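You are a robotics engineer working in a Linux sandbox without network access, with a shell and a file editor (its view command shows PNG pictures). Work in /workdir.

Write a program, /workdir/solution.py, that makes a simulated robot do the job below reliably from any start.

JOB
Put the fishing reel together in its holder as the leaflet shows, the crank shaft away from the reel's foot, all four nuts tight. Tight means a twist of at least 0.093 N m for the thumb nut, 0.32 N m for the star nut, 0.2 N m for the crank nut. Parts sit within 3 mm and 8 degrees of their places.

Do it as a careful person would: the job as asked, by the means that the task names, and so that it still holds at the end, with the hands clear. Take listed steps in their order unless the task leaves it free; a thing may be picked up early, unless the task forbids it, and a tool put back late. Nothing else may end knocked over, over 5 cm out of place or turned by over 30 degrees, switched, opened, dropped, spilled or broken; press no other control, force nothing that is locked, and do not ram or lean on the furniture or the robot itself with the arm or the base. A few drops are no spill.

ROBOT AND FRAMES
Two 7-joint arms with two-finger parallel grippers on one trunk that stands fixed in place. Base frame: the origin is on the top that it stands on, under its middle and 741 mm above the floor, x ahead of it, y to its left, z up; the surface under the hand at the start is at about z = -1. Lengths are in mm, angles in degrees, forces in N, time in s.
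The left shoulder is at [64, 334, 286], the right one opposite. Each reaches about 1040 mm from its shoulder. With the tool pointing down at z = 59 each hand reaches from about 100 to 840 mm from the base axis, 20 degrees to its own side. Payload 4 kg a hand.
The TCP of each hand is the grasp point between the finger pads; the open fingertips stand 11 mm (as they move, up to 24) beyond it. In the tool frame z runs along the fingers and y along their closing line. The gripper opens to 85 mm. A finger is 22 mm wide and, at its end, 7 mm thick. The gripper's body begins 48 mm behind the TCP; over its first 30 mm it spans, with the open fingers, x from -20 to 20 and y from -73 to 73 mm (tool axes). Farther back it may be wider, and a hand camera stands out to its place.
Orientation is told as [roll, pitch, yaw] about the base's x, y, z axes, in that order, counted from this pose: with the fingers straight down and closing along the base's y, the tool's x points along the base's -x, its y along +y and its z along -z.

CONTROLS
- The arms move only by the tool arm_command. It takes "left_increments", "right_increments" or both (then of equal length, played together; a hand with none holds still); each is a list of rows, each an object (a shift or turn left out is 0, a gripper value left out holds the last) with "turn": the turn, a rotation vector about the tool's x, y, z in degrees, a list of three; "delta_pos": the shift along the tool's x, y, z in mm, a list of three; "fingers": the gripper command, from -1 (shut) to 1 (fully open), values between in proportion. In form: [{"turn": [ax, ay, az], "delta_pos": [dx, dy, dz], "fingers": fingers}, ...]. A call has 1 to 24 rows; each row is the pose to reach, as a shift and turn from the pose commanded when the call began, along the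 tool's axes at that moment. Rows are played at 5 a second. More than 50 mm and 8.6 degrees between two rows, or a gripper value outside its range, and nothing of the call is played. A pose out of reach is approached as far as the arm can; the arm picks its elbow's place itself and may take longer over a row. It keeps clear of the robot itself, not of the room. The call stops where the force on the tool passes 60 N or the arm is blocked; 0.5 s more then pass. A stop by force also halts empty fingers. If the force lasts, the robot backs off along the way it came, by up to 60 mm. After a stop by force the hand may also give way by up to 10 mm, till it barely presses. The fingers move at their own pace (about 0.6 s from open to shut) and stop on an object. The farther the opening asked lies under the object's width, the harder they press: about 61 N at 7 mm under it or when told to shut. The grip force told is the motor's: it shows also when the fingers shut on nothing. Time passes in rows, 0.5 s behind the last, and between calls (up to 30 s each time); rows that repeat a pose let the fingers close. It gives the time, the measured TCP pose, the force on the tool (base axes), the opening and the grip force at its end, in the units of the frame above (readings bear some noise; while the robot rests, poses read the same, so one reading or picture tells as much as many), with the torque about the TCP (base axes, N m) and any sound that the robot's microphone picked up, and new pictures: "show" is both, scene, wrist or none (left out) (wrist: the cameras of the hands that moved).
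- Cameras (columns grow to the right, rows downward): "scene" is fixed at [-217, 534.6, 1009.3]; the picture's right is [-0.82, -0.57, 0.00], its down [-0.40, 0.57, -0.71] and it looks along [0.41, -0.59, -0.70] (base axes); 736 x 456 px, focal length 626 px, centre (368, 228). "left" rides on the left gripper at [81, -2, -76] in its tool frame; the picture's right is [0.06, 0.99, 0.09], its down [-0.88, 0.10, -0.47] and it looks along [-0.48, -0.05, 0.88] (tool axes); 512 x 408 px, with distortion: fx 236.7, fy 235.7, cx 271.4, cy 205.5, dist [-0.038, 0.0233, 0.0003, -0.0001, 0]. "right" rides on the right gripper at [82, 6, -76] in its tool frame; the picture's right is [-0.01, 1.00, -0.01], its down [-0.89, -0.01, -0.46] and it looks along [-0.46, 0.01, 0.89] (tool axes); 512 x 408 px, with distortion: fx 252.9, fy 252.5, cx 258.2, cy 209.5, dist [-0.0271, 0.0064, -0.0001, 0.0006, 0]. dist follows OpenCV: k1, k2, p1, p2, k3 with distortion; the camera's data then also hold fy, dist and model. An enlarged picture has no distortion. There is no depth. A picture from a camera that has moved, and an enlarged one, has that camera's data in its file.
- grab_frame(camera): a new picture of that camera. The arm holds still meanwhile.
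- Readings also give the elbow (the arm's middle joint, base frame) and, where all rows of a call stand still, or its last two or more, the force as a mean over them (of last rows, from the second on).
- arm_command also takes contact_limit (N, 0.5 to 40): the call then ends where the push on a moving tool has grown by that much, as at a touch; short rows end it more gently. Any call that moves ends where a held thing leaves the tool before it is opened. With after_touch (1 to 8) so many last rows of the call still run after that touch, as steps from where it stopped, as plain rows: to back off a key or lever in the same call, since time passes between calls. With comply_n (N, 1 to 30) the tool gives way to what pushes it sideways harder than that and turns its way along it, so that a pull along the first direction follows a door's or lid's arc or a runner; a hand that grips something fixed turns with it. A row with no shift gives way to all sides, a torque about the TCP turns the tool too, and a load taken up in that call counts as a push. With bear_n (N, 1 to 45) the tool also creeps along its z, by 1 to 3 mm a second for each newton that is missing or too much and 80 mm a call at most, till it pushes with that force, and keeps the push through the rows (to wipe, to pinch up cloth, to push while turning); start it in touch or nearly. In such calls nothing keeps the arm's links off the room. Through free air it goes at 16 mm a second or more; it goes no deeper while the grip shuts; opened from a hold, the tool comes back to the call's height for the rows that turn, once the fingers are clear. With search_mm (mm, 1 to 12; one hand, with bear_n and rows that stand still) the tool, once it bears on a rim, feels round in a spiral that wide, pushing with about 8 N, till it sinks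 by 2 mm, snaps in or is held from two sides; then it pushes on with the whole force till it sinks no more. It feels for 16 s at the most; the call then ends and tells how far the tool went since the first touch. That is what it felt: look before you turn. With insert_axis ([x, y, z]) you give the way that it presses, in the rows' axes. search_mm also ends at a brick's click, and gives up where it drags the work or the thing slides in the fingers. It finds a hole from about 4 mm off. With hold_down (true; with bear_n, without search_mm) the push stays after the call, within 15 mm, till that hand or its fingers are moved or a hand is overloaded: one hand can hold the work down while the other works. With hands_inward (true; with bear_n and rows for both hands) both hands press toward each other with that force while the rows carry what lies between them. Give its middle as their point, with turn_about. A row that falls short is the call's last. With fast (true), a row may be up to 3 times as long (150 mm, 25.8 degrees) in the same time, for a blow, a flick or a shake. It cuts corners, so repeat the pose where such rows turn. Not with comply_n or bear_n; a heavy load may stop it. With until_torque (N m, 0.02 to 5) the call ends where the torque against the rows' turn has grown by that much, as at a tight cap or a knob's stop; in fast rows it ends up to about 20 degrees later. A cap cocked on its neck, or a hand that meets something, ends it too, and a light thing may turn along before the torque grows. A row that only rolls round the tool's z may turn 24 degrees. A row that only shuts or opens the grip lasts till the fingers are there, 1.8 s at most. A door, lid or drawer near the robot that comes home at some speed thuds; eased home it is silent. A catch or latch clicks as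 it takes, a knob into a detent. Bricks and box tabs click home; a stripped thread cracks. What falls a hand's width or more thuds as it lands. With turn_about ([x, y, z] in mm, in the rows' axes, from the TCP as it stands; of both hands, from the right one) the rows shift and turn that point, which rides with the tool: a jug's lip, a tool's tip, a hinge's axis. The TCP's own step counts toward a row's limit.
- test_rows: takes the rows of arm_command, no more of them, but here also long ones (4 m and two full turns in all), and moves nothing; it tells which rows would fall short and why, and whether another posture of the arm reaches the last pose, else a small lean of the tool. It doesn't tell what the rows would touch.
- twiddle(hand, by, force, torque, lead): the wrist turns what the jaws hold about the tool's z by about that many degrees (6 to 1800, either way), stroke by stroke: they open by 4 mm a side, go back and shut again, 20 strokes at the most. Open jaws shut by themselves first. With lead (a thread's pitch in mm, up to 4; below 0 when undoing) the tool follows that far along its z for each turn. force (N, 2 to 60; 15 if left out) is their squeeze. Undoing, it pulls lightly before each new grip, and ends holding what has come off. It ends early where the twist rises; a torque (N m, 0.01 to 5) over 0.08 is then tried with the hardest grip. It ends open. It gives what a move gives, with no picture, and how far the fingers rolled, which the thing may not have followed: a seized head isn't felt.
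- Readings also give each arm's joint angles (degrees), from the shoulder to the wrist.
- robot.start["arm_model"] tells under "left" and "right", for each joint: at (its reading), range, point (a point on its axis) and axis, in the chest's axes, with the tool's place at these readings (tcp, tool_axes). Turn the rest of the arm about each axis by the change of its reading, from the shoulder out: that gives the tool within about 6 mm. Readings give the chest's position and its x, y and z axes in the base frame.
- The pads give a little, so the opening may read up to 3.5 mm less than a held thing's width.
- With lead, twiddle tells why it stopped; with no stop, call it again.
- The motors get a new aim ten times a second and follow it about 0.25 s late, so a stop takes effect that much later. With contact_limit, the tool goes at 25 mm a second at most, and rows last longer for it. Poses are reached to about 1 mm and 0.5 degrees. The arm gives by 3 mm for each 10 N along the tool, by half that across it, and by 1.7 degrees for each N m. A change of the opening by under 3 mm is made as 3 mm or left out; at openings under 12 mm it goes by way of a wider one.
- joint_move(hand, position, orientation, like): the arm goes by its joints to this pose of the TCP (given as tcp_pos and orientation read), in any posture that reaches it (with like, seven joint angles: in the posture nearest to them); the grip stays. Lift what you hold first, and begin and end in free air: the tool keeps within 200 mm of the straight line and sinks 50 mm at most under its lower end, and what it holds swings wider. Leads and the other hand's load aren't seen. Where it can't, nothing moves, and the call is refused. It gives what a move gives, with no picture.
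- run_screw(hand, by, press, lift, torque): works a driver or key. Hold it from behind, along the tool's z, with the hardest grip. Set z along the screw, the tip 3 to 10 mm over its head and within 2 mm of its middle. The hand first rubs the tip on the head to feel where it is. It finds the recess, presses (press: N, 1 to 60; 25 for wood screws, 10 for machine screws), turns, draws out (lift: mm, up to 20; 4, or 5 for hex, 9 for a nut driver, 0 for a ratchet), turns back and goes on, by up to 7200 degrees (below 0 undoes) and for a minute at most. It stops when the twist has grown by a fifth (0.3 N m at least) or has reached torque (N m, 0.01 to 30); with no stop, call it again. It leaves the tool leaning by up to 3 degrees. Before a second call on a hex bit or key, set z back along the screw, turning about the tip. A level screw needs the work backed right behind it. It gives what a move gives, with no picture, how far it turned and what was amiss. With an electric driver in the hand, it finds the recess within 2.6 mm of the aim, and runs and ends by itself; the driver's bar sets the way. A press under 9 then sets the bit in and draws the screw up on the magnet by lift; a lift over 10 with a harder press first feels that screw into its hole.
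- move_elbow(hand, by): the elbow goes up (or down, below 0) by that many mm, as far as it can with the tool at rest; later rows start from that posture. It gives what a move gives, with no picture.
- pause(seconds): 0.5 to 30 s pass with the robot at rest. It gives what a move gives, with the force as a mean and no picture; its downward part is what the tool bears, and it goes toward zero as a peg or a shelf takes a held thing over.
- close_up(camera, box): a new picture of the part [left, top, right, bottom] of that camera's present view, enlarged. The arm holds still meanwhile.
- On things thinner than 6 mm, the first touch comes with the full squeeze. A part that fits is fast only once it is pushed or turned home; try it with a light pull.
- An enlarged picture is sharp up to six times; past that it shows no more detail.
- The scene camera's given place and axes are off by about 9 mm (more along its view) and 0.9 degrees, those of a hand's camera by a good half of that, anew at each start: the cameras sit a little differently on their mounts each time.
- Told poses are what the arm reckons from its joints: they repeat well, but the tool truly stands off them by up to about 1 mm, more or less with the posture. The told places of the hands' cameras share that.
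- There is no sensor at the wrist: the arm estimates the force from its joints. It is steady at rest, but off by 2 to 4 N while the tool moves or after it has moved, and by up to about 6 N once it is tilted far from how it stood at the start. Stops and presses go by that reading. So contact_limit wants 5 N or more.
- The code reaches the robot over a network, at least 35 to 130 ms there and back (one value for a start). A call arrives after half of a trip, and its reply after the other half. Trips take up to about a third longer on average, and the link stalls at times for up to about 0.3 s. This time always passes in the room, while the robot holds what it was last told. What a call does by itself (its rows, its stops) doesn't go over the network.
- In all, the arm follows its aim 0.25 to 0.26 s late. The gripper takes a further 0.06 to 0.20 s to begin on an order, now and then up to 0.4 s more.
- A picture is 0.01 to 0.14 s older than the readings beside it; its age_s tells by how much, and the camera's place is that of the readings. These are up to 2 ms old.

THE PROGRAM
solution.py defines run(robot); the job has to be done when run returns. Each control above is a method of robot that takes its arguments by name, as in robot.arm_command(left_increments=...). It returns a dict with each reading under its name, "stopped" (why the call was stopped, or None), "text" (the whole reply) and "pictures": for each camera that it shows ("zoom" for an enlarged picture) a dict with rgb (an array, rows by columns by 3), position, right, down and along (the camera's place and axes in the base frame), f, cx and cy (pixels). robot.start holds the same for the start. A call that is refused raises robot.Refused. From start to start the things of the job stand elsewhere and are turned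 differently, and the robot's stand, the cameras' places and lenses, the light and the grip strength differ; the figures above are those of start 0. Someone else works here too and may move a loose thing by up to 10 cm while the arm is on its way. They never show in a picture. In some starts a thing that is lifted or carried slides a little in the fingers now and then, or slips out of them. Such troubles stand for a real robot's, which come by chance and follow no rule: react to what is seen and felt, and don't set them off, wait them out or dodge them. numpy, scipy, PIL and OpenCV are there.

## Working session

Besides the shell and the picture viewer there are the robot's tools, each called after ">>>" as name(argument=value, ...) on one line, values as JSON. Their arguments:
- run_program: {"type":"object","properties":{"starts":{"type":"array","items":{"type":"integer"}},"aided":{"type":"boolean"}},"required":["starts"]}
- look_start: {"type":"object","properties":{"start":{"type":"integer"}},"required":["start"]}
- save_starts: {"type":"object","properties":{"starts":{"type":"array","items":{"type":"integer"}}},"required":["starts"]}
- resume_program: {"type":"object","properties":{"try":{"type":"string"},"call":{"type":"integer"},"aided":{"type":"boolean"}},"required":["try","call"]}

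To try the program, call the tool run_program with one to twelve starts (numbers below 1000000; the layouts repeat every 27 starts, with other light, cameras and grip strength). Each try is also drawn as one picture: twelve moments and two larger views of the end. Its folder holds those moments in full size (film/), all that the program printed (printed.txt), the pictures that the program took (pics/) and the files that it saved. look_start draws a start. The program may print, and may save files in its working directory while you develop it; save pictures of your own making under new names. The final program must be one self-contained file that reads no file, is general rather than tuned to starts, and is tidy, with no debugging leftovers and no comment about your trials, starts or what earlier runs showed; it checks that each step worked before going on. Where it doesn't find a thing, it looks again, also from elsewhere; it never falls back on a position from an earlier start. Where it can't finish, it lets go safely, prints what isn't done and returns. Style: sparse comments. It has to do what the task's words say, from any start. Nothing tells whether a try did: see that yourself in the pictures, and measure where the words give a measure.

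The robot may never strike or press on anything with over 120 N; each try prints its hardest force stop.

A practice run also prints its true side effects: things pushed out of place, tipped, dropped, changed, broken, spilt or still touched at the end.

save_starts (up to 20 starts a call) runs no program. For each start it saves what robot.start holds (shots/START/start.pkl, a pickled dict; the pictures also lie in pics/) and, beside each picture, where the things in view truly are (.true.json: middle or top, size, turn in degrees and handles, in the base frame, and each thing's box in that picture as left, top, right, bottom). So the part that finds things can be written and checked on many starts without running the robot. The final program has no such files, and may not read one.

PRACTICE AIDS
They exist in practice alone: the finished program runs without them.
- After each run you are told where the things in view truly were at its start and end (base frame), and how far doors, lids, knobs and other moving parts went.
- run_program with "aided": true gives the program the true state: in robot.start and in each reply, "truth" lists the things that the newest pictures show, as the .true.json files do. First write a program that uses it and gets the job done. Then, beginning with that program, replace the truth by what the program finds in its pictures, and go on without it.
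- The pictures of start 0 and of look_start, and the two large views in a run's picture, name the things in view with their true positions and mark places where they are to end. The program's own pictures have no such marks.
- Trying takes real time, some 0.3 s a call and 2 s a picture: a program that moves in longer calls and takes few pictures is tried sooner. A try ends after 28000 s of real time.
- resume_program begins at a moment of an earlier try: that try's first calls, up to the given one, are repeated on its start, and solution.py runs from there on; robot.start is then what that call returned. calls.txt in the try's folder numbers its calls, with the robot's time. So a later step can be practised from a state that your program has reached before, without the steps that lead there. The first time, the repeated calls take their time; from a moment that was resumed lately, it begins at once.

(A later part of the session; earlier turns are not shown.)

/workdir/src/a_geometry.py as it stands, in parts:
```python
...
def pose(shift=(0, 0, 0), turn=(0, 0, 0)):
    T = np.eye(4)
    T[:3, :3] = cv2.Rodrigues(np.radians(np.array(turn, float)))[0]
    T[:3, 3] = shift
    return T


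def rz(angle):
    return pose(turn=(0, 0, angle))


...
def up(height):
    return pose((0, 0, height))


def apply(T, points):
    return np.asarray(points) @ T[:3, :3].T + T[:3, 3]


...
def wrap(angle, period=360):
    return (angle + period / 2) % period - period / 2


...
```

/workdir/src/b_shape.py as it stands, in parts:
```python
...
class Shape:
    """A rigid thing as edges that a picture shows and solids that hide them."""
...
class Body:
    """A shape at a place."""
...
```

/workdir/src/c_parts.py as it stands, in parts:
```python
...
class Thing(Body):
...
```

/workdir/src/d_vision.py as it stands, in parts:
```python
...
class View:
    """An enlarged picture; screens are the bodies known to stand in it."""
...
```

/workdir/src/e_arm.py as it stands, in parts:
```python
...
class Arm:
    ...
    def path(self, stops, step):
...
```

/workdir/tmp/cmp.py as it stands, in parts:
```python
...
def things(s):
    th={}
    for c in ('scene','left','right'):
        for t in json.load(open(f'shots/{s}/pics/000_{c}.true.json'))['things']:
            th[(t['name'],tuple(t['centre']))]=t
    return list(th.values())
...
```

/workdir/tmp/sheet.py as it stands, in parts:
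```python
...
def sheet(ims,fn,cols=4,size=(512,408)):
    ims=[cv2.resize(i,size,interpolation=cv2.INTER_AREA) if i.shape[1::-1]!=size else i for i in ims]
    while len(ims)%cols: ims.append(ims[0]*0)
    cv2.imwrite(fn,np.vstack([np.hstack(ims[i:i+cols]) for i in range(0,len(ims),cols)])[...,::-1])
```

```bash
cd /workdir; cat src/f_bench.py src/g_finding.py; cat dev/devlog.py dev/exp4.py build.py; ls tmp runs
```

```text
from e_arm import *  #DEV


# ---------------------------------------------------------------- moving about the bench

LOOKOUT = 370
MAST = Shape().solid(56, -15, 50).solid(44, 50, 92).box(-118, 70, -28, 28, 88, 112).solid(20, 100, 1200, (-8, 0))
COLUMN = Shape().solid(48, -300, 60).box(-52, 52, -52, 52, -300, -282)
WALL = Shape().box(-1200, 1200, 110, 1500, 0, 1200)


class Bench:
    """What is known to stand on the bench, and safe ways for the arms among it."""

    def __init__(self, robot):
        self.robot = robot
        self.arms = [Arm(robot, "left"), Arm(robot, "right")]
        self.table = -4
        self.trunk = [Body(MAST, np.eye(4))] + [Body(COLUMN, pose(arm.shoulder)) for arm in self.arms]
        self.holder = self.leaflet = self.frame = None
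        self.reel, self.loose, self.cartons = [], [], []
        self.cruise = LOOKOUT - 25

    def other(self, arm):
        return self.arms[arm is self.arms[0]]

    def bodies(self, without=None):
        known = self.trunk + self.loose + [Thing(part.kind, self.frame @ part.T) for part in self.reel]
        known += [self.leaflet, Body(WALL, self.leaflet.T)] if self.leaflet else []
        return [body for body in known + [self.holder] if body and body is not without]

    def obstacles(self, without=None):
        return self.bodies(without) + self.cartons

    def look(self, arm, point, radius, without=None):
        view = arm.look(point, radius)
        view.screens += self.bodies(without) + self.other(arm).links()
        return view

    def route(self, arm, goal, width):
        """The lowest way to the goal that keeps well clear of everything."""
        a, b = arm.coordinates(arm.aim), arm.coordinates(goal)
        bodies = self.obstacles() + self.other(arm).links()
        ends = [arm.balls([T], width, arm.load) for T in (arm.aim, goal)]
        wanted = np.minimum(gaps(np.vstack(ends), bodies) - 2, 20)
        hang = max(c[2] - (balls[:, 2] - balls[:, 3]).min() for c, balls in zip((a, b), ends))
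        lowest = max(a[2], b[2], self.table + self.cruise + hang)
        ways = []
        for radius, rise in product((None, 300, 190), (0, 35, 70, 120, 190, 290)):
            height = min(lowest + rise, max(lowest, 420))
            stops = [np.r_[c[0], r or c[1], height, c[3:]] for c, r in ((a, None), (a, radius), (b, radius), (b, None))]
            poses = arm.path([a, *stops, b], 30 if arm.load else 42)
            lack = (wanted - gaps(arm.balls(poses + [goal], width, arm.load), bodies, 25)).max()
            lack = max(lack, 0) + 10 * any(arm.strain(T) > max(1.03, arm.strain(arm.aim)) for T in poses)
            if lack == 0:
                return poses
            ways.append((lack, poses))
        lack, poses = min(ways, key=lambda way: way[0])
        log('  tight route', lack)  #LOG
        if lack > 18:
            raise Trouble("no free way for the %s arm" % arm.name)
        return poses

    def travel(self, arm, goal, width=None):
        poses = self.route(arm, goal, arm.width if width is None else width)
        # The elbow swings out as the tool turns, so near the wall it is raised again every few rows.
        cramped = self.leaflet and self.leaflet.local(arm.shoulder)[1] > -340
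        batch = 6 if cramped else 20
        for i in range(0, len(poses), batch):
            if i == 0 and norm(change(arm.aim, poses[0])[:3]) > 48:
                arm.line(poses[0], 30)
            if not arm.play(poses[i:i + batch], width):
                raise Trouble("the %s arm was held up on its way" % arm.name)
            if cramped and self.leaflet.local(arm.elbow)[1] > -130 and self.elbow_out(arm) > 70:
                arm.read(self.robot.move_elbow(hand=arm.name, by=300))
                arm.aim = arm.T
        if not arm.line(goal, width=width, rest=True):
            raise Trouble("the %s arm did not arrive" % arm.name)

    @staticmethod
    def elbow_out(arm):
        return abs((arm.elbow - arm.shoulder) @ heading(bearing(arm.wrist(arm.T)) + 90))

    def park(self, arm, point):
        """Keeps this arm folded up, away from the point and from the reel."""
        def nearness(T):
            return -min(norm((T[:3, 3] - point)[:2]), 400) - min(norm((T - self.frame)[:2, 3]), 450) / 2

        now, bodies = arm.coordinates(arm.aim), self.obstacles()
        spots = [arm.placed([arm.side * azimuth, 235, 410, 0, 0, 0, 0]) for azimuth in range(-45, 151, 15)]
        spots = [T for T in spots if gaps(arm.balls([T], OPEN), bodies).min() > 30]
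        best = min(spots, key=lambda T: nearness(T) + abs(bearing(arm.wrist(T)) - now[0]) / 4)
        if abs(now[1] - 235) + abs(now[2] - 410) > 10 or nearness(arm.aim) > nearness(best) + 30:
            self.travel(arm, best, OPEN)

    def send(self, arm, goal, width=None):
        """Makes room for the arm and takes it to the goal."""
        self.park(self.other(arm), goal[:3, 3])
        self.travel(arm, goal, width)
from f_bench import *  #DEV


# ---------------------------------------------------------------- finding things

def best_match(views, shapes, poses, reach, step):
    """The score and pose at which the shapes agree best with the views, within reach of any of the poses."""
    shifts, best = lattice(reach, step), (-1, None)
    for T in poses:
        scores = np.mean([agreement(view, shape, T, shifts, step) for view in views for shape in shapes], axis=0)
        if scores.max() > best[0]:
            best = float(scores.max()), pose(shifts[scores.argmax()]) @ T
    return best


def refine(views, shapes, T, spread, reaches=(1.5, 0.7, 0.5)):
    pairs = list(product(views, shapes))
    x, quality = fit(pairs, lambda x: len(pairs) * [nudge(T, x)], spread, reaches)
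    return quality, nudge(T, x)


class Finder(Bench):
    def __init__(self, robot):
        super().__init__(robot)
        self.overviews = []

    def overview(self, arm):
        view = arm.enlarge()
        view.screens += self.trunk + self.other(arm).links()
        self.overviews.append(view)
        return view

    def find_frame(self):
        for arm in self.arms:
            arm.line(up(max(LOOKOUT - arm.aim[2, 3], 0)) @ arm.aim, 30, OPEN, rest=True)
        for radius, yaw, inward in ((None, None, 0), (240, 0, 0), (240, 0, 30), (240, 0, -50)):
            sightings = []
            for arm in self.arms:
                if radius:
                    azimuth = arm.coordinates(arm.aim)[0] - arm.side * inward
                    self.travel(arm, arm.placed([np.clip(azimuth, -60, 60), radius, LOOKOUT, 0, 0, 0, yaw]))
                wide = self.overview(arm)
                _, _, stats, middles = cv2.connectedComponentsWithStats(wide.colours["blue"].astype(np.uint8))
                for i in 1 + np.argsort(-stats[1:, 4])[:4]:
                    spot = wide.on_level(middles[i], self.table + BOARD + 12) - 12 * Z
                    if stats[i, 4] > 150 and norm(spot) < 900:
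                        view, shapes = arm.look(spot + 20 * Z, 130), [FRAME.shape, HOLDER.shape]
                        _, T = best_match([view], shapes, [pose(spot) @ rz(a) for a in range(0, 90, 5)], 32, 4)
                        _, T = refine([view], shapes, T, (8, 8, 10, 0.5, 0.5, 4), (7, 4, 2))
                        for a in range(0, 360, 90):
                            sightings.append(refine([view], shapes[:1], T @ rz(a), (3, 3, 4, 0.7, 0.7, 2), (3, 2)))
                        log('  frame?', arm.name, spot, [round(s[0], 2) for s in sightings[-4:]])  #LOG
            quality, T = max(sightings, key=lambda sighting: sighting[0], default=(0, None))
            if quality > 0.42:
                self.frame = pose(T[:3, 3] * FLAT + (self.table + BOARD) * Z) @ rz(bearing(T[:, 0]))
                self.reel, self.holder = [Thing(FRAME, np.eye(4))], Thing(HOLDER, self.frame)
                return
        raise Trouble("the reel frame was not found")

    def find_leaflet(self):
        views = self.overviews + [View(self.robot.grab_frame(camera="scene")["pictures"]["scene"])]
        around = [self.frame @ rz(a) @ pose((0, 330, -BOARD)) for a in range(0, 360, 3)]
        score, T = best_match(views, [LEAFLET.shape], around, 128, 8)
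        quality, T = refine(views, [LEAFLET.shape], T, (10, 10, 1, 0.01, 0.01, 3), (12, 8))
        log('  leaflet', score, quality, six(inv(self.frame) @ T))  #LOG
        self.leaflet = Thing(LEAFLET, T)

    def calibrate(self, arm):
        """Measures how the camera truly sits on the hand, from pictures of the frame and of the fingers."""
        centre, views = self.frame[:3, 3], []
        middle = arm.coordinates(tool(centre + 140 * Z, 0))
        turn = 1 if arm.coordinates(arm.aim)[6] > 0 else -1
        for out, rise, yaw in ((0, 80, 130), (0, 0, 130), (0, 0, 45), (0, 0, -45), (0, 0, -130), (55, 0, -80), (-55, 0, -80)):
            c = np.r_[middle[0], min(middle[1], 640) + out, middle[2] + rise, 0, 0, 0, turn * yaw]
            c[2] += max(0, 230 - c[1])
            self.send(arm, arm.placed(c), OPEN)
            views.append(arm.look(centre + 30 * Z, 95))
            self.overview(arm)
            self.cruise = 0
        self.cruise = LOOKOUT - 25
        arm.grip(18)
        close = arm.look(apply(arm.T, (8, 0, 3)), 22)
        close.screens = []

        def placing(x):
            error, frame = inv(pose(x[6:9], x[9:])), nudge(self.frame, x)
            return [view.told @ error @ inv(view.told) @ (close.tool if view is close else frame)
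                    for view in views + 3 * [close]]

        pairs = [(view, FRAME.shape) for view in views]
        x, _ = fit(pairs, placing, (10, 10, 0.5, 0.1, 0.1, 3, 6, 6, 8, 0.6, 0.6, 0.6), (20, 16, 12, 8, 5, 3, 2, 1))
        pairs += 3 * [(close, finger_shape(arm.width))]
        x, quality = fit(pairs, placing, (10, 10, 5, 0.1, 0.1, 3, 6, 6, 8, 0.6, 0.6, 0.6), (5, 3, 2, 1, 1), x)
        log('  calibrated', arm.name, x, quality)  #LOG
        keep('cal', dict(arm=arm.name, views=views, close=close, width=arm.width, frame=self.frame))  #LOG
        arm.correction, self.frame = pose(x[6:9], x[9:]), nudge(self.frame, x)
        self.table = self.frame[2, 3] - BOARD
        self.holder.T = pose(self.frame[:3, 3]) @ rz(bearing(self.frame[:, 0]))

    def lookouts(self, targets):
        """Poses high over the bench, each with the targets that its camera would show well."""
        bodies, found = self.bodies(), []
        for arm, azimuth, radius, yaw in product(self.arms, range(-140, 141, 20), (220, 360, 500), range(-100, 101, 50)):
            T = arm.placed([azimuth, radius, self.table + LOOKOUT, 0, 0, 0, yaw])
            if arm.side * azimuth >= -80 and gaps(arm.balls([T], OPEN), bodies).min() > 45:
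                found.append((arm, T, self.shown(arm, T, targets, bodies)))
        return found

    @staticmethod
    def shown(arm, T, targets, bodies):
        eye, uv = arm.camera(T)[:3, 3], arm.pixels(T, targets)
        good = ((uv > 22) & (uv < np.array(arm.lens["rgb"].shape[1::-1]) - 22)).all(1)
        good &= unit(eye - targets)[:, 2] > 0.72
        good[good] = in_sight(eye, targets[good], bodies + [Body(finger_shape(70), T), Body(finger_shape(OPEN), T)])
        return good
import pickle, time, os
np.set_printoptions(precision=2, suppress=True, linewidth=200)
_LOG = open('log.txt', 'w'); _STATE = {'t': 0, 'n': 0}
def log(*a): print('[%d %.0f]' % (_STATE['n'], _STATE['t']), *[round(float(v), 2) if isinstance(v, float) else v for v in a], file=_LOG, flush=True)
def six(T): return np.r_[T[:3, 3], turn_of(T)]
def note_reply(arm, reply):
    _STATE['t'] = reply['t']
    extra = [l for l in reply['text'].split('\n') if not l.startswith(('t:', 'left_', 'right_', 'chest', 'left joints', 'right joints'))]
    arm.joints = np.array(reply[arm.name + '_joint angles']); arm.reply = reply
    if extra or reply['stopped']: log('    >', ' | '.join(extra).replace('the force on the tool changed by as much as was asked; the commanded pose now lies on the row\'s line, as far along as the tool got', 'TOUCH')[:300])
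class Counted:
    def __init__(s, r): s.r = r; s.start = r.start; s.Refused = r.Refused
    def __getattr__(s, k):
        def f(**a):
            r = getattr(s.r, k)(**a); _STATE['n'] += 1
            if 'truth' in r: _STATE['truth'] = r['truth']
            return r
        return f
def snap(tag, view, items):
    k = 1.5
    im = cv2.resize((255 * (view.rgb / 255.) ** .8).astype('u1'), None, fx=k, fy=k, interpolation=cv2.INTER_CUBIC)
    for (shape, T), col in zip(items, [(255, 0, 0), (0, 255, 0), (255, 0, 255), (0, 255, 255)] * 9):
        for u, v in visible_edges(view, shape, T, 7)[1]:
            cv2.circle(im, (int(((u + .5) * k - .5) * 16), int(((v + .5) * k - .5) * 16)), 16, col, -1, cv2.LINE_AA, 4)
    os.makedirs('snaps', exist_ok=True)
    cv2.imwrite('snaps/%04d_%s.jpg' % (_STATE['n'], tag.replace(' ', '_')), im[::-1, ::-1, ::-1])

def plain(o):
    if isinstance(o, View): return dict(_='view', rgb=o.rgb, f=o.f, centre=o.centre, told=o.told, T=o.T, cast=o.cast, tool=getattr(o, 'tool', None), screens=plain(o.screens))
    if isinstance(o, Thing): return dict(_='thing', name=o.kind.name, T=o.T)
    if isinstance(o, Body): return dict(_='body', T=o.T, shape={k: v for k, v in vars(o.shape).items() if k in ('tubes', 'blocks', 'corners')})
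    if isinstance(o, dict): return {k: plain(v) for k, v in o.items()}
    if isinstance(o, (list, tuple)): return [plain(v) for v in o]
    return o
KEEP = False
def keep(tag, o):
    if KEEP: pickle.dump((tag, plain(o)), open('kept.pkl', 'ab'))
KEEP=True
NAMES={'pillar':'spacer pillar','spool':'line spool','crank':'double crank','block':'spool block'}
def run(robot):
    robot=Counted(robot); TR={}
    def note():
        for t in _STATE['truth']: TR[(t['name'],tuple(t['centre']))]=t
    _STATE['truth']=robot.start['truth']; note()
    b=Finder(robot); t0=time.process_time()
    b.find_frame(); log('frame',six(b.frame),time.process_time()-t0); b.find_leaflet(); log('cpu',time.process_time()-t0)
    keep('first',dict(views=b.overviews,frame=b.frame))
    for arm in b.arms: b.calibrate(arm); note()
    log('frame',six(b.frame),time.process_time()-t0,[(t['centre'],t['yaw']) for t in TR.values() if t['name']=='reel frame'])
    targets=apply(b.holder.T,lattice(550,50)-(BOARD-10)*Z); loc=b.holder.local(targets)
    targets=targets[(loc[:,1]>-330)&(b.leaflet.local(targets)[:,1]<-40)]
    L=b.lookouts(targets); need=np.ones(len(targets),bool); last=b.arms[1]; log('lookouts',len(L),len(targets),time.process_time()-t0)
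    for k in range(5):
        arm,T,seen=max(L,key=lambda l:(l[2]&need).sum()*(1.25 if l[0] is last else 1))
        log('stand',arm.name,arm.coordinates(T),(seen&need).sum(),need.sum())
        if (seen&need).sum()<4: break
        last=arm; b.send(arm,T,OPEN); w=b.overview(arm); note()
        uv=arm.pixels(arm.T,targets[seen]); tiles=[]
        for u,v in product((100,256,412),(80,204,328)):
            if (abs(uv-[u,v])<[85,68]).all(1).any():
                tiles.append(arm.enlarge(u,v,80)); tiles[-1].screens+=b.bodies()+b.other(arm).links(); note()
        close=[]
        for t in list(TR.values()):
            if t['size'][0]<155 and b.shown(arm,arm.T,np.array([t['centre']]),b.trunk)[0] and 'frame' not in t['name']:
                close.append((t,b.look(arm,np.array(t['centre']),norm(t['size'])/2+5)))
        keep('stand',dict(arm=arm.name,wide=w,tiles=tiles,close=close)); need&=~seen
    keep('end',dict(truth=list(TR.values()),frame=b.frame,leaflet=b.leaflet.T,overviews=b.overviews,corr=[a.correction for a in b.arms],mount=[a.mount for a in b.arms]))
"""build.py [final] [extra files]: joins src/*.py into solution.py"""
import glob,sys,re
final='final' in sys.argv
extra=[a for a in sys.argv[1:] if a.endswith('.py')]
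out=[]
for f in sorted(glob.glob('/workdir/src/?_*.py')):
    for l in open(f).read().rstrip('\n').split('\n'):
        if l.endswith('#DEV') or (final and l.endswith('#LOG')): continue
        out.append(l)
s='\n'.join(out)+'\n'
if not final:
    s="import os\nos.environ['OPENBLAS_NUM_THREADS']='1'\n"+s+open('/workdir/dev/devlog.py').read()
for f in extra: s+=open(f).read()
open('/workdir/solution.py','w').write(s); compile(s,'solution.py','exec'); print(len(s.split('\n')),'lines')
runs:
003_start0
004_start0
006_start0
007_start17
007_start9
008_start36
008_start44
009_start17
010_start17
011_start17
012_start17
013_start17
014_start17
015_start19
015_start4

tmp:
a.png
cal17left.pkl
cal17right.pkl
cal44left.pkl
cal44right.pkl
cal9left.pkl
cal9right.pkl
cb17left.pkl
cb17right.pkl
cb44left.pkl
cb44right.pkl
cb9left.pkl
cb9right.pkl
cmp.py
dv.py
geo17.pkl
geo44.pkl
geo9.pkl
leaf.png
map.png
mos.py
parts0.png
parts1.png
s.png
sc0.png
sc1.png
sc2.png
sheet.py
stats.py
t1.py
t2.py
t20.py
t21.py
t22.py
t23.py
t24.py
t25.py
t3.py
t4.py
t5.py
t6.py
t7.py
t8.py
tr17.pkl
```

```bash
cd /workdir; ls runs/015_start4 runs/015_start4/pics | head -60; cat runs/015_start19/calls.txt | cut -c1-200 | tail -20; ls shots/4 shots/4/pics; cat tmp/dv.py tmp/sheet.py tmp/cmp.py
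```

```text
runs/015_start4:
calls.txt
film
film.png
kept.pkl
log.txt
pics
printed.txt
solution.py

runs/015_start4/pics:
000_left.json
000_left.png
000_right.json
000_right.png
000_scene.json
000_scene.png
001_left.json
001_left.png
002_right.json
002_right.png
005_zoom.json
005_zoom.png
006_zoom.json
006_zoom.png
007_zoom.json
007_zoom.png
008_zoom.json
008_zoom.png
009_zoom.json
009_zoom.png
010_zoom.json
010_zoom.png
011_zoom.json
011_zoom.png
012_zoom.json
012_zoom.png
013_zoom.json
013_zoom.png
014_scene.json
014_scene.png
021_zoom.json
021_zoom.png
022_zoom.json
022_zoom.png
025_zoom.json
025_zoom.png
026_zoom.json
026_zoom.png
030_zoom.json
030_zoom.png
031_zoom.json
031_zoom.png
035_zoom.json
035_zoom.png
036_zoom.json
036_zoom.png
039_zoom.json
039_zoom.png
040_zoom.json
5 3.3 s close_up
6 3.4 s close_up
7 3.7 s close_up
8 3.8 s close_up
9 4.1 s close_up
10 4.4 s grab_frame
11 7.7 s arm_command
12 9.5 s arm_command
13 11.3 s arm_command
14 12.9 s arm_command
15 14.2 s arm_command
16 18.2 s arm_command
17 19.4 s arm_command
18 19.5 s close_up
19 19.7 s close_up
20 20.9 s arm_command
21 22.1 s arm_command
22 22.3 s close_up
23 22.4 s close_up
24 24.0 s arm_command
shots/4:
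pics
start.pkl

shots/4/pics:
000_left.json
000_left.png
000_left.true.json
000_right.json
000_right.png
000_right.true.json
000_scene.json
000_scene.png
000_scene.true.json
import sys,pickle; sys.path[:0]=['/workdir/src','/workdir/tmp']
from d_vision import *
from sheet import sheet
np.set_printoptions(precision=2,suppress=True,linewidth=170)
def draw(view,items,k=2,gamma=1.):
    im=cv2.resize((255*(view.rgb/255.)**gamma).astype('u1'),None,fx=k,fy=k,interpolation=cv2.INTER_CUBIC)
    for (shape,T),col in zip(items,[(255,0,0),(0,255,0),(255,0,255),(0,255,255)]*5):
        for u,v in visible_edges(view,shape,T,6)[1]:
            cv2.circle(im,(int(((u+.5)*k-.5)*16),int(((v+.5)*k-.5)*16)),14,col,-1,cv2.LINE_AA,4)
    return im
def ortho(view,T,z,half,s):
    g=(np.arange(int(2*half*s))+.5)/s-half
    X,Y=np.meshgrid(g,-g)
    return sample(view.rgb,view.project(apply(T,np.stack([X,Y,X*0+z],-1))))
from scipy.ndimage import maximum_filter
def grads(v):
    if not hasattr(v,'gx'):
        v.gx=cv2.Sobel(v.smooth,-1,1,0,ksize=1)/2; v.gy=cv2.Sobel(v.smooth,-1,0,1,ksize=1)/2
    return v.gx,v.gy
def evidence(v,P,tan):
    """thin edge evidence at 3D points P (...,3) with tangents"""
    gx,gy=grads(v); uv=v.project(P); t=unit(v.project(P+.1*tan)-uv); n=(t[...,::-1]*[1,-1]).astype('f4')
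    g=[norm(sample(gx,uv+k*n)*n[...,:1]+sample(gy,uv+k*n)*n[...,1:],axis=-1) for k in (-1.2,0,1.2)]
    return np.maximum(g[1]-np.maximum(g[0],g[2]),0)/(g[1]+4*v.grain)*v.inside(uv)*3
def peaks(M,a,b,n=10):
    M=cv2.GaussianBlur(M,(0,0),.8)
    i,j=np.nonzero((M==maximum_filter(M,7))); o=np.argsort(-M[i,j])[:n]
    return ' '.join(f'({a[j[k]]:.2f},{b[i[k]]:.2f}):{M[i[k],j[k]]:.2f}' for k in o)
def ringmap(VT,at,rr,zz,step=.05,n=8,na=48):
    r=np.arange(*rr,step); z=np.arange(*zz,step*1.5); M=np.zeros((len(z),len(r)))
    for q,(v,T) in enumerate(VT):
        out=heading(np.arange(na)*360/na+q*3.3); tan=(out[:,[1,0,2]]*[-1,1,0])@T[:3,:3].T
        P=np.array([*at,0])+r[None,:,None,None]*out+z[:,None,None,None]*Z
        M+=evidence(v,apply(T,P.reshape(-1,na,3)),tan).mean(-1).reshape(M.shape)/len(VT)
    return peaks(M,r,z,n)
def linemap(VT,axis,span,aa,bb,step=.05,n=6):
    """lines along axis; the two other coordinates are searched"""
    a=np.arange(*aa,step); b=np.arange(*bb,step); M=np.zeros((len(b),len(a))); e=np.eye(3); o=[k for k in range(3) if k!=axis]
    for v,T in VT:
        P=a[None,:,None,None]*e[o[0]]+b[:,None,None,None]*e[o[1]]+np.linspace(*span,8)[:,None]*e[axis]
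        M+=evidence(v,apply(T,P.reshape(-1,8,3)),T[:3,axis]).mean(-1).reshape(M.shape)/len(VT)
    return peaks(M,a,b,n)
def rodfit(VT,at,r,z0,z1,full=None):
    s=Shape().wall(r,z0,r,z1)
    x,sd,q=fit([(v,s) for v,T in VT],lambda x:[T@pose([at[0]+x[0],at[1]+x[1],0])@np.diag([1+x[2]/r,1+x[2]/r,1,1]) for v,T in VT],[2,2,2],(1.2,.6,.4))
    return x+[*at,r],round(q,2)
import numpy as np,cv2
def sheet(ims,fn,cols=4,size=(512,408)):
    ims=[cv2.resize(i,size,interpolation=cv2.INTER_AREA) if i.shape[1::-1]!=size else i for i in ims]
    while len(ims)%cols: ims.append(ims[0]*0)
    cv2.imwrite(fn,np.vstack([np.hstack(ims[i:i+cols]) for i in range(0,len(ims),cols)])[...,::-1])
import json,pickle,numpy as np
def things(s):
    th={}
    for c in ('scene','left','right'):
        for t in json.load(open(f'shots/{s}/pics/000_{c}.true.json'))['things']:
            th[(t['name'],tuple(t['centre']))]=t
    return list(th.values())
if __name__=='__main__':
  for s in (0,27,1,28,55,1000,4,31,58,1003,5,32,23,50):
    print(s,[(t['name'].split()[-1][:4],*[int(v) for v in t['centre']],int(t['yaw']),t['tilt']) for t in things(s)][:7])
  print('near bases/pole or far')
  for s in range(27):
    T=things(s); o=[]
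    for t in T:
        p=np.array(t['centre'][:2])
        d=[np.linalg.norm(p-q) for q in ([60,330],[60,-330],[0,0])]
        if t['name'].split()[-1] in('carton','leaflet','block','frame'): continue
        if min(d)<150 or min(d[:2])>700: o.append((t['name'],t['centre'][:2],np.round(d).tolist()))
    if o: print(s,o)
```

View /workdir/start0/pics/000_scene.png

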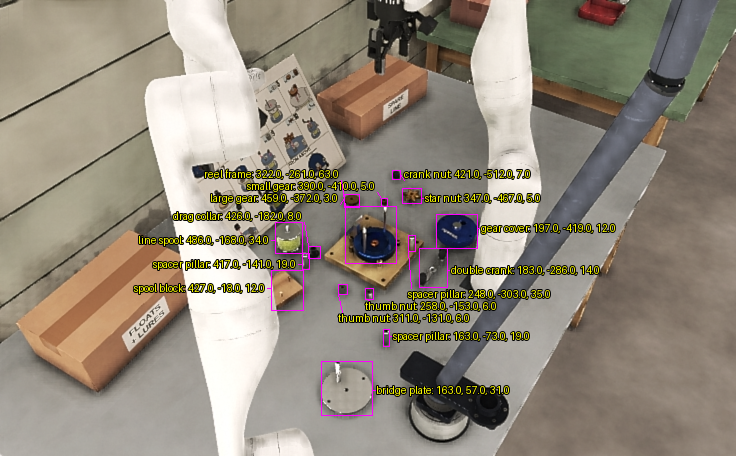

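```bash
cd /workdir; cat > tmp/ld.py <<'EOF'
import sys,pickle,os
os.environ['OPENBLAS_NUM_THREADS']='1'
sys.path[:0]=['/workdir/src','/workdir/tmp']
from dv import *
import c_parts
KINDS={k.name:k for k in vars(c_parts).values() if isinstance(k,Kind)}
TRUE={'spacer pillar':'pillar','line spool':'spool','double crank':'crank','spool block':'block'}
def rich(o):
    if isinstance(o,dict):
        t=o.get('_')
        if t=='view':
            v=View.__new__(View); v.rgb,v.f,v.centre,v.told,v.T,v.cast,v.tool=[o[k] for k in('rgb','f','centre','told','T','cast','tool')]
            v.screens=rich(o['screens']); v.fields={}; return v
        if t=='thing': return Thing(KINDS[o['name']],o['T'])
        if t=='body':
            s=Shape(); vars(s).update(o['shape']); return Body(s,o['T'])
        return {k:rich(v) for k,v in o.items()}
    if isinstance(o,list): return [rich(v) for v in o]
    return o
def load(fn,tags=None):
    out=[]
    with open(fn if fn.endswith('pkl') else fn+'/kept.pkl','rb') as f:
        while True:
            try: t,o=pickle.load(f)
            except EOFError: return out
            if tags is None or t in tags: out.append((t,rich(o)))
def true_pose(t):
    T=pose(t['centre'])@rz(t['yaw'])@up(-t['size'][2]/2)
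    return T@pose([0,-5,0]) if t['name']=='reel frame' else T
def kind_of(t): return KINDS.get(TRUE.get(t['name'],t['name']))
EOF
cat > tmp/t30.py <<'EOF'
from ld import *
K=load('runs/015_start4')
print([t for t,o in K])
c=[o for t,o in K if t=='cal']
ims=[v.rgb for v in K[0][1]['views']]+[cv2.imread('runs/015_start4/pics/%03d_zoom.png'%i)[...,::-1] for i in (6,11)]+[v.rgb for v in c[0]['views']]+[c[0]['close'].rgb]
sheet(ims,'tmp/s.png',4,(480,382))
EOF
cd /workdir; PYTHONPATH=tmp python3 tmp/t30.py; ls -la runs/015_start4/kept.pkl
```

```text
-rw-r--r-- 1 agent agent 72907337 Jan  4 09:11 runs/015_start4/kept.pklTraceback (most recent call last):
  File "/workdir/tmp/t30.py", line 1, in <module>
    from ld import *
  File "/workdir/tmp/ld.py", line 4, in <module>
    from dv import *
  File "/workdir/tmp/dv.py", line 2, in <module>
    from d_vision import *
  File "/workdir/src/d_vision.py", line 1, in <module>
    from c_parts import *  #DEV
    ^^^^^^^^^^^^^^^^^^^^^
  File "/workdir/src/c_parts.py", line 1, in <module>
    from b_shape import *  #DEV
    ^^^^^^^^^^^^^^^^^^^^^
  File "/workdir/src/b_shape.py", line 1, in <module>
    from a_geometry import *  #DEV
    ^^^^^^^^^^^^^^^^^^^^^^^^
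  File "/workdir/src/a_geometry.py", line 9, in <module>
    import cv2
ModuleNotFoundError: No module named 'cv2'
```

View /workdir/tmp/s.png

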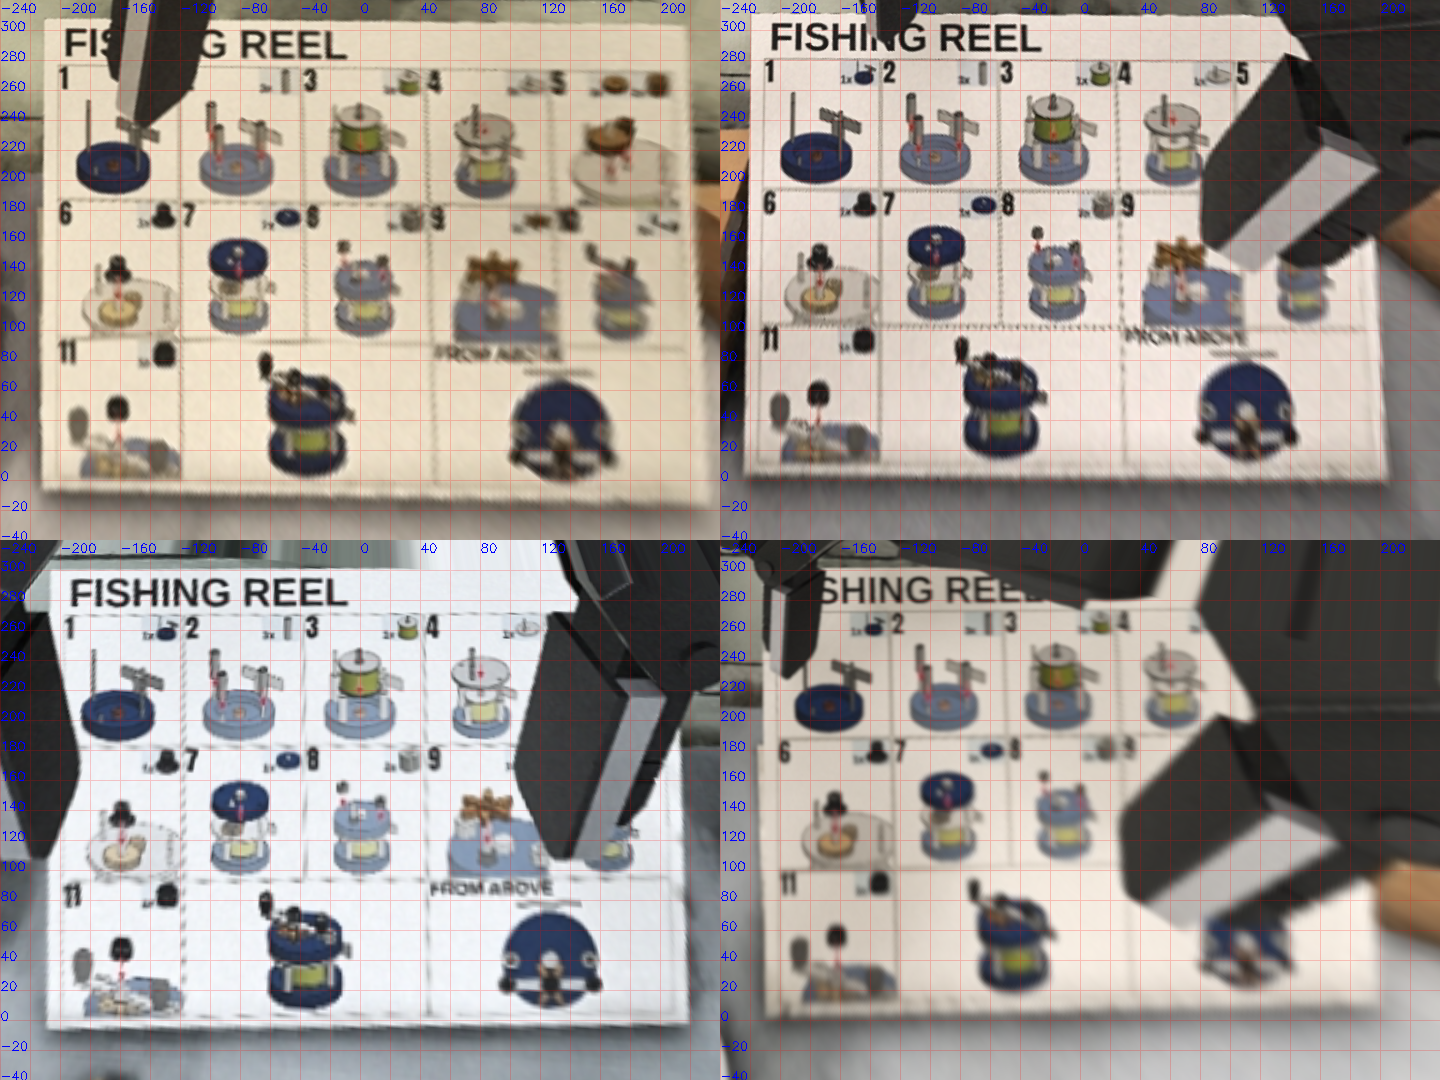

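```bash
cd /workdir; python3 tmp/t30.py
```

```text
['first', 'cal', 'cal', 'stand', 'stand', 'stand', 'stand', 'stand', 'end']
```

View /workdir/tmp/s.png

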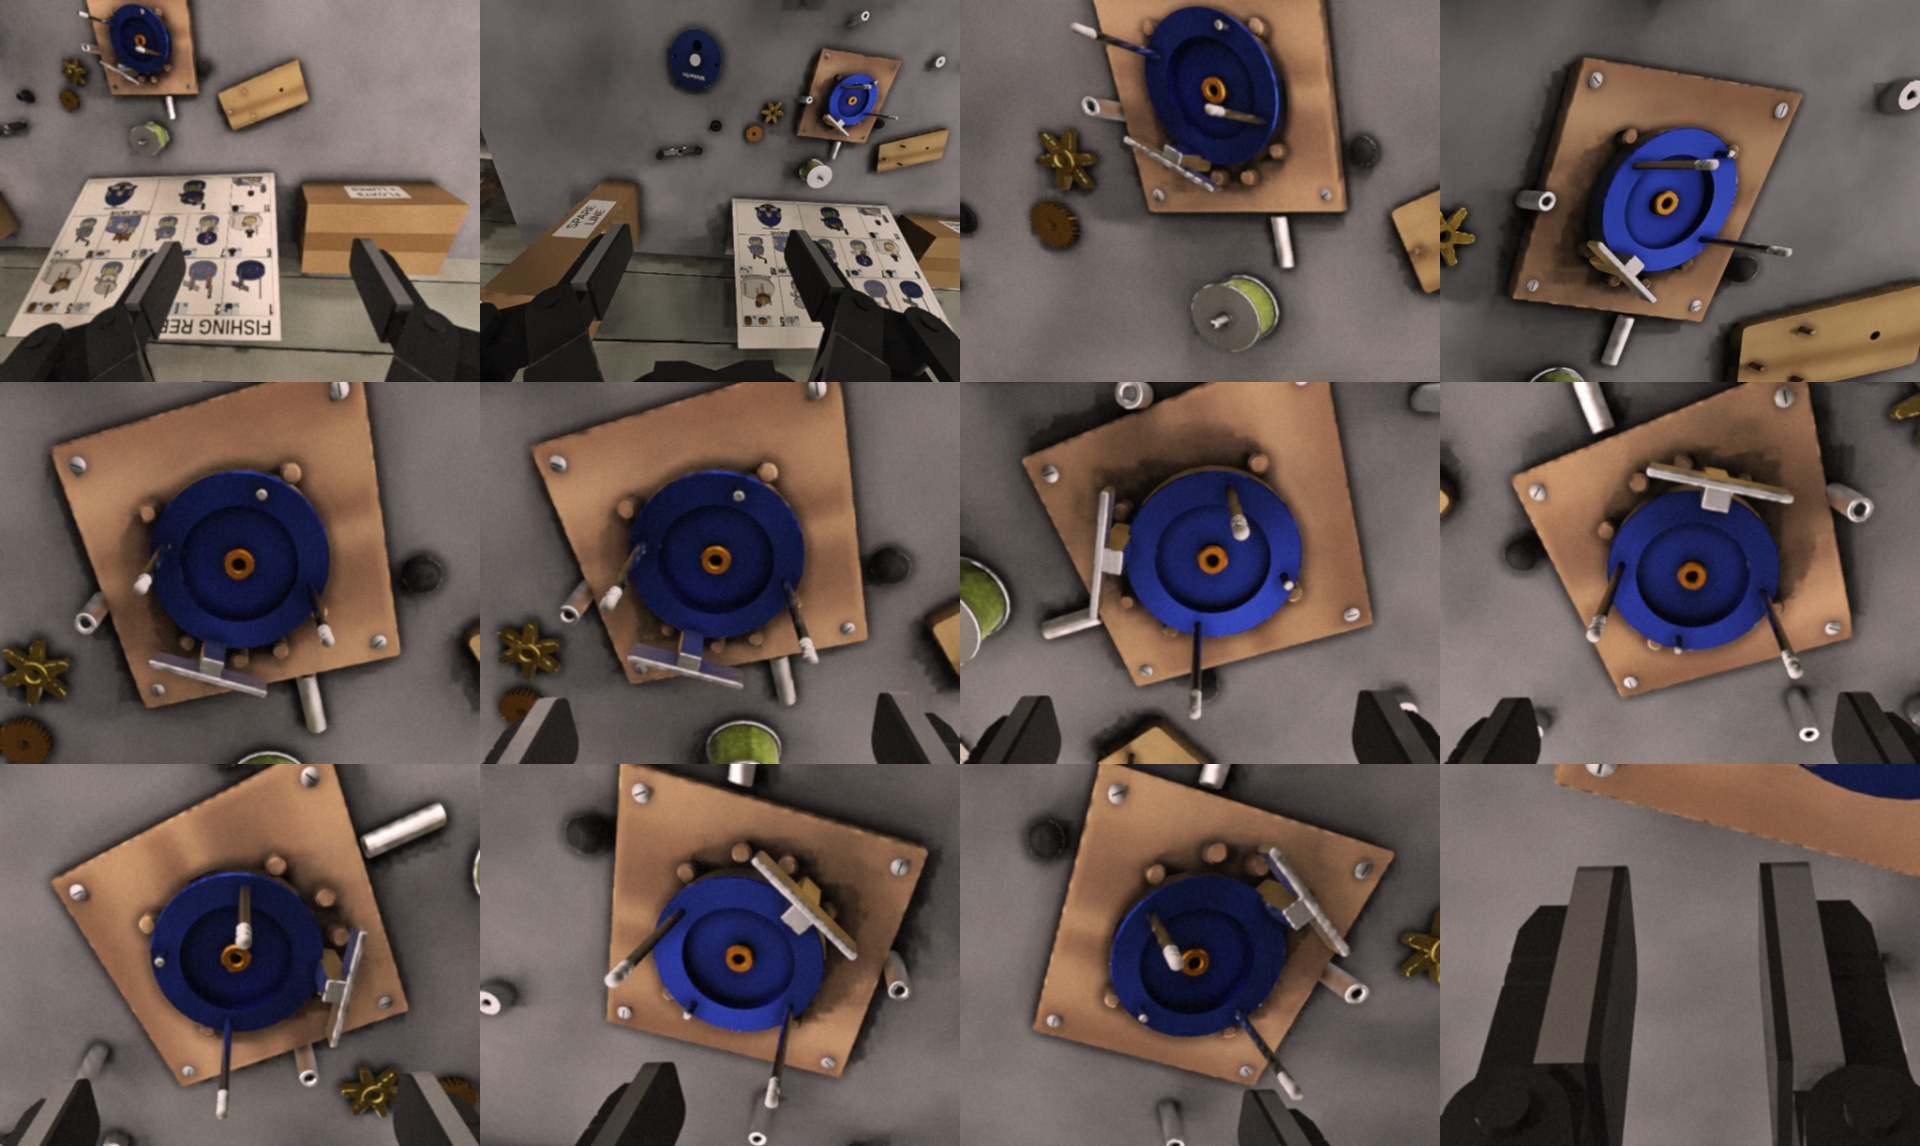

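```bash
cd /workdir; cat > tmp/t31.py <<'EOF'
from ld import *
from cmp import things
for s in range(27):
    T={t['name']:t for t in things(s)}
    f,l=T.get('reel frame'),T.get('leaflet')
    st=pickle.load(open(f'shots/{s}/start.pkl','rb'))
    if f and l:
        L=true_pose(l); F=true_pose(f)
        print(s,'frame',f['centre'][:2],f['yaw'],'leaf yaw',l['yaw'],'diff',wrap(f['yaw']-l['yaw']),'frame in leaflet',apply(inv(L),F[:3,3]).round(), [ (np.round(apply(inv(L),T[k]['centre'])).tolist(),T[k]['size'],wrap(T[k]['yaw']-l['yaw'])) for k in T if 'carton' in k])
    else: print(s,bool(f),bool(l))
EOF
python3 tmp/t31.py; cat runs/015_start19/pics/000_left.json | head -0; python3 - <<'EOF'
import pickle,numpy as np
for s in range(27):
    st=pickle.load(open(f'/workdir/shots/{s}/start.pkl','rb'))
    print(s,np.round(st['left_tcp_pos']),np.round(st['left_joint angles']),np.round(st['right_tcp_pos']),np.round(st['right_joint angles']))
print(st['arm_model']['left']['range'],st['arm_model']['right']['range'])
EOF
```

```text
0 True False
1 frame [299.0, -76.0] -46.0 leaf yaw -43.0 diff -3.0 frame in leaflet [  -9. -341.   16.] []
2 frame [289.0, -7.0] -52.0 leaf yaw -48.0 diff -4.0 frame in leaflet [ -86. -327.   16.] []
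3 True False
4 False False
5 False True
6 True False
7 False True
8 True False
9 frame [357.0, -43.0] -85.0 leaf yaw -80.0 diff -5.0 frame in leaflet [  52. -323.   16.] []
10 False True
11 frame [495.0, -231.0] -41.0 leaf yaw -40.0 diff -1.0 frame in leaflet [  36. -333.   16.] []
12 True False
13 frame [365.0, -58.0] -89.0 leaf yaw -90.0 diff 1.0 frame in leaflet [  33. -318.   16.] [([490.0, 12.0, 40.0], [300.0, 160.0, 80.0], 22.0)]
14 False True
15 False True
16 False True
17 True False
18 frame [372.0, 210.0] -95.0 leaf yaw -96.0 diff 1.0 frame in leaflet [  90. -351.   16.] []
19 False True
20 frame [379.0, 100.0] -139.0 leaf yaw -138.0 diff -1.0 frame in leaflet [ -52. -338.   16.] []
21 True False
22 False False
23 False True
24 True False
25 frame [322.0, -96.0] -49.0 leaf yaw -50.0 diff 1.0 frame in leaflet [  67. -319.   16.] []
26 False False
0 [459. -25. 366.] [ 42.  32.   0.  53.  -0.  96. 139.] [ 416. -469.  349.] [  27.   14.   63.   90.  -13.   84. -144.]
1 [460.  21. 364.] [ 30.  28. -14.  60.   6.  93. 138.] [ 473. -436.  341.] [  29.   24.   66.   83.  -22.   87. -143.]
2 [408. 212. 285.] [ -9.  12. -34.  99.   7.  71. 154.] [ 447. -108.  298.] [  7.  23. -33.  83.  13.  77. 139.]
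3 [523. 375. 254.] [  35.   36.   69.   88.  -34.   80. -143.] [ 441. -129.  319.] [  1.  21. -38.  83.  13.  80. 140.]
4 [460. -17. 359.] [ 24.  35. -38.  54.  21.  96. 126.] [ 387. -494.  338.] [   4.    8.   36.   94.   -5.   80. -147.]
5 [451. -90. 278.] [ 37.  40. -23.  56.  15.  86. 124.] [ 450. -603.  288.] [ -19.   24.   24.   80.  -10.   77. -136.]
6 [369. -72. 336.] [ 53.  27.   2.  65.  -1.  87. 128.] [ 415. -607.  308.] [ -26.   20.   17.   82.   -6.   78. -136.]
7 [374. -40. 281.] [ 53.  25.   5.  79.  -2.  76. 132.] [ 408. -547.  336.] [ -10.   14.   30.   86.   -7.   82. -140.]
8 [495. 386. 287.] [  32.   26.   60.   89.  -23.   78. -150.] [373. -49. 312.] [ 34.  16. -11.  87.   3.  77. 135.]
9 [460.  -7. 360.] [ 36.  30.  -9.  57.   4.  93. 137.] [ 360. -286.  340.] [113. -31.  69. 103.  29.  90. 132.]
10 [460.  -6. 367.] [ 36.  30.  -8.  55.   4.  95. 137.] [ 422. -594.  329.] [ -17.   20.   29.   80.   -9.   82. -135.]
11 [458.  34. 367.] [ 27.  27. -17.  62.   7.  92. 138.] [ 531. -445.  312.] [  21.   33.   63.   76.  -29.   88. -142.]
12 [436. 613. 258.] [ -21.   25.   24.   85.  -11.   72. -133.] [374.  39. 262.] [ 49.  26.  -1.  81.   0.  73. 130.]
13 [459.  28. 362.] [ 29.  27. -14.  62.   6.  92. 138.] [ 424. -340.  255.] [-56.  36. -86. 103.  37.  78. 141.]
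14 [515. 393. 259.] [  17.   25.   38.   88.  -16.   73. -157.] [372. -57. 340.] [ 33.  15. -11.  84.   3.  82. 136.]
15 [457. -49. 365.] [ 43.  34.  -1.  48.   0.  98. 136.] [ 458. -598.  264.] [ -20.   26.   22.   83.  -10.   73. -137.]
16 [373. -50. 262.] [ 45.  27.  -9.  79.   4.  74. 126.] [ 398. -469.  336.] [  21.   10.   52.   94.   -8.   80. -148.]
17 [446. 115. 267.] [  6.  24. -34.  88.  14.  72. 138.] [ 360. -286.  332.] [114. -32.  70. 104.  29.  88. 132.]
18 [432. 330. 284.] [-54.  34. -86.  98.  35.  82. 142.] [376. -17. 258.] [ 44.  21.  -1.  90.   0.  69. 135.]
19 [428. 335. 314.] [121. -42.  77.  97.  41.  93. 134.] [452. -82. 333.] [ 19.  22. -20.  75.   8.  84. 141.]
20 [414. 352. 297.] [114. -36.  82. 102.  36.  85. 142.] [455. -63. 287.] [ 26.  25. -13.  79.   6.  77. 141.]
21 [458. 294. 359.] [-43.  37. -92.  82.  38.  97. 137.] [372. -56. 353.] [ 33.  14. -12.  82.   3.  84. 136.]
22 [452.  80. 286.] [ 16.  25. -25.  81.  10.  76. 139.] [ 445. -395.  306.] [  45.   24.   79.   95.  -24.   81. -142.]
23 [496. 223. 316.] [-23.  31. -61.  80.  27.  85. 143.] [ 442. -125.  265.] [  4.  23. -35.  90.  14.  71. 139.]
24 [414. 353. 342.] [115. -39.  75.  95.  38.  95. 139.] [376. -12. 268.] [ 44.  21.  -2.  88.   1.  71. 134.]
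25 [424. 177. 336.] [ -3.  14. -33.  87.   8.  81. 149.] [ 460. -292.  297.] [-44.  38. -86.  91.  38.  86. 136.]
26 [541.  58. 304.] [ 18.  37. -25.  58.  14.  88. 141.] [ 455. -439.  281.] [  28.   23.   63.   95.  -21.   75. -142.]
[[-175.0, 175.0], [-126.0, 126.0], [-175.0, 175.0], [2.0, 145.0], [-175.0, 175.0], [-117.0, 117.0], [-175.0, 175.0]] [[-175.0, 175.0], [-126.0, 126.0], [-175.0, 175.0], [2.0, 145.0], [-175.0, 175.0], [-117.0, 117.0], [-175.0, 175.0]]
```

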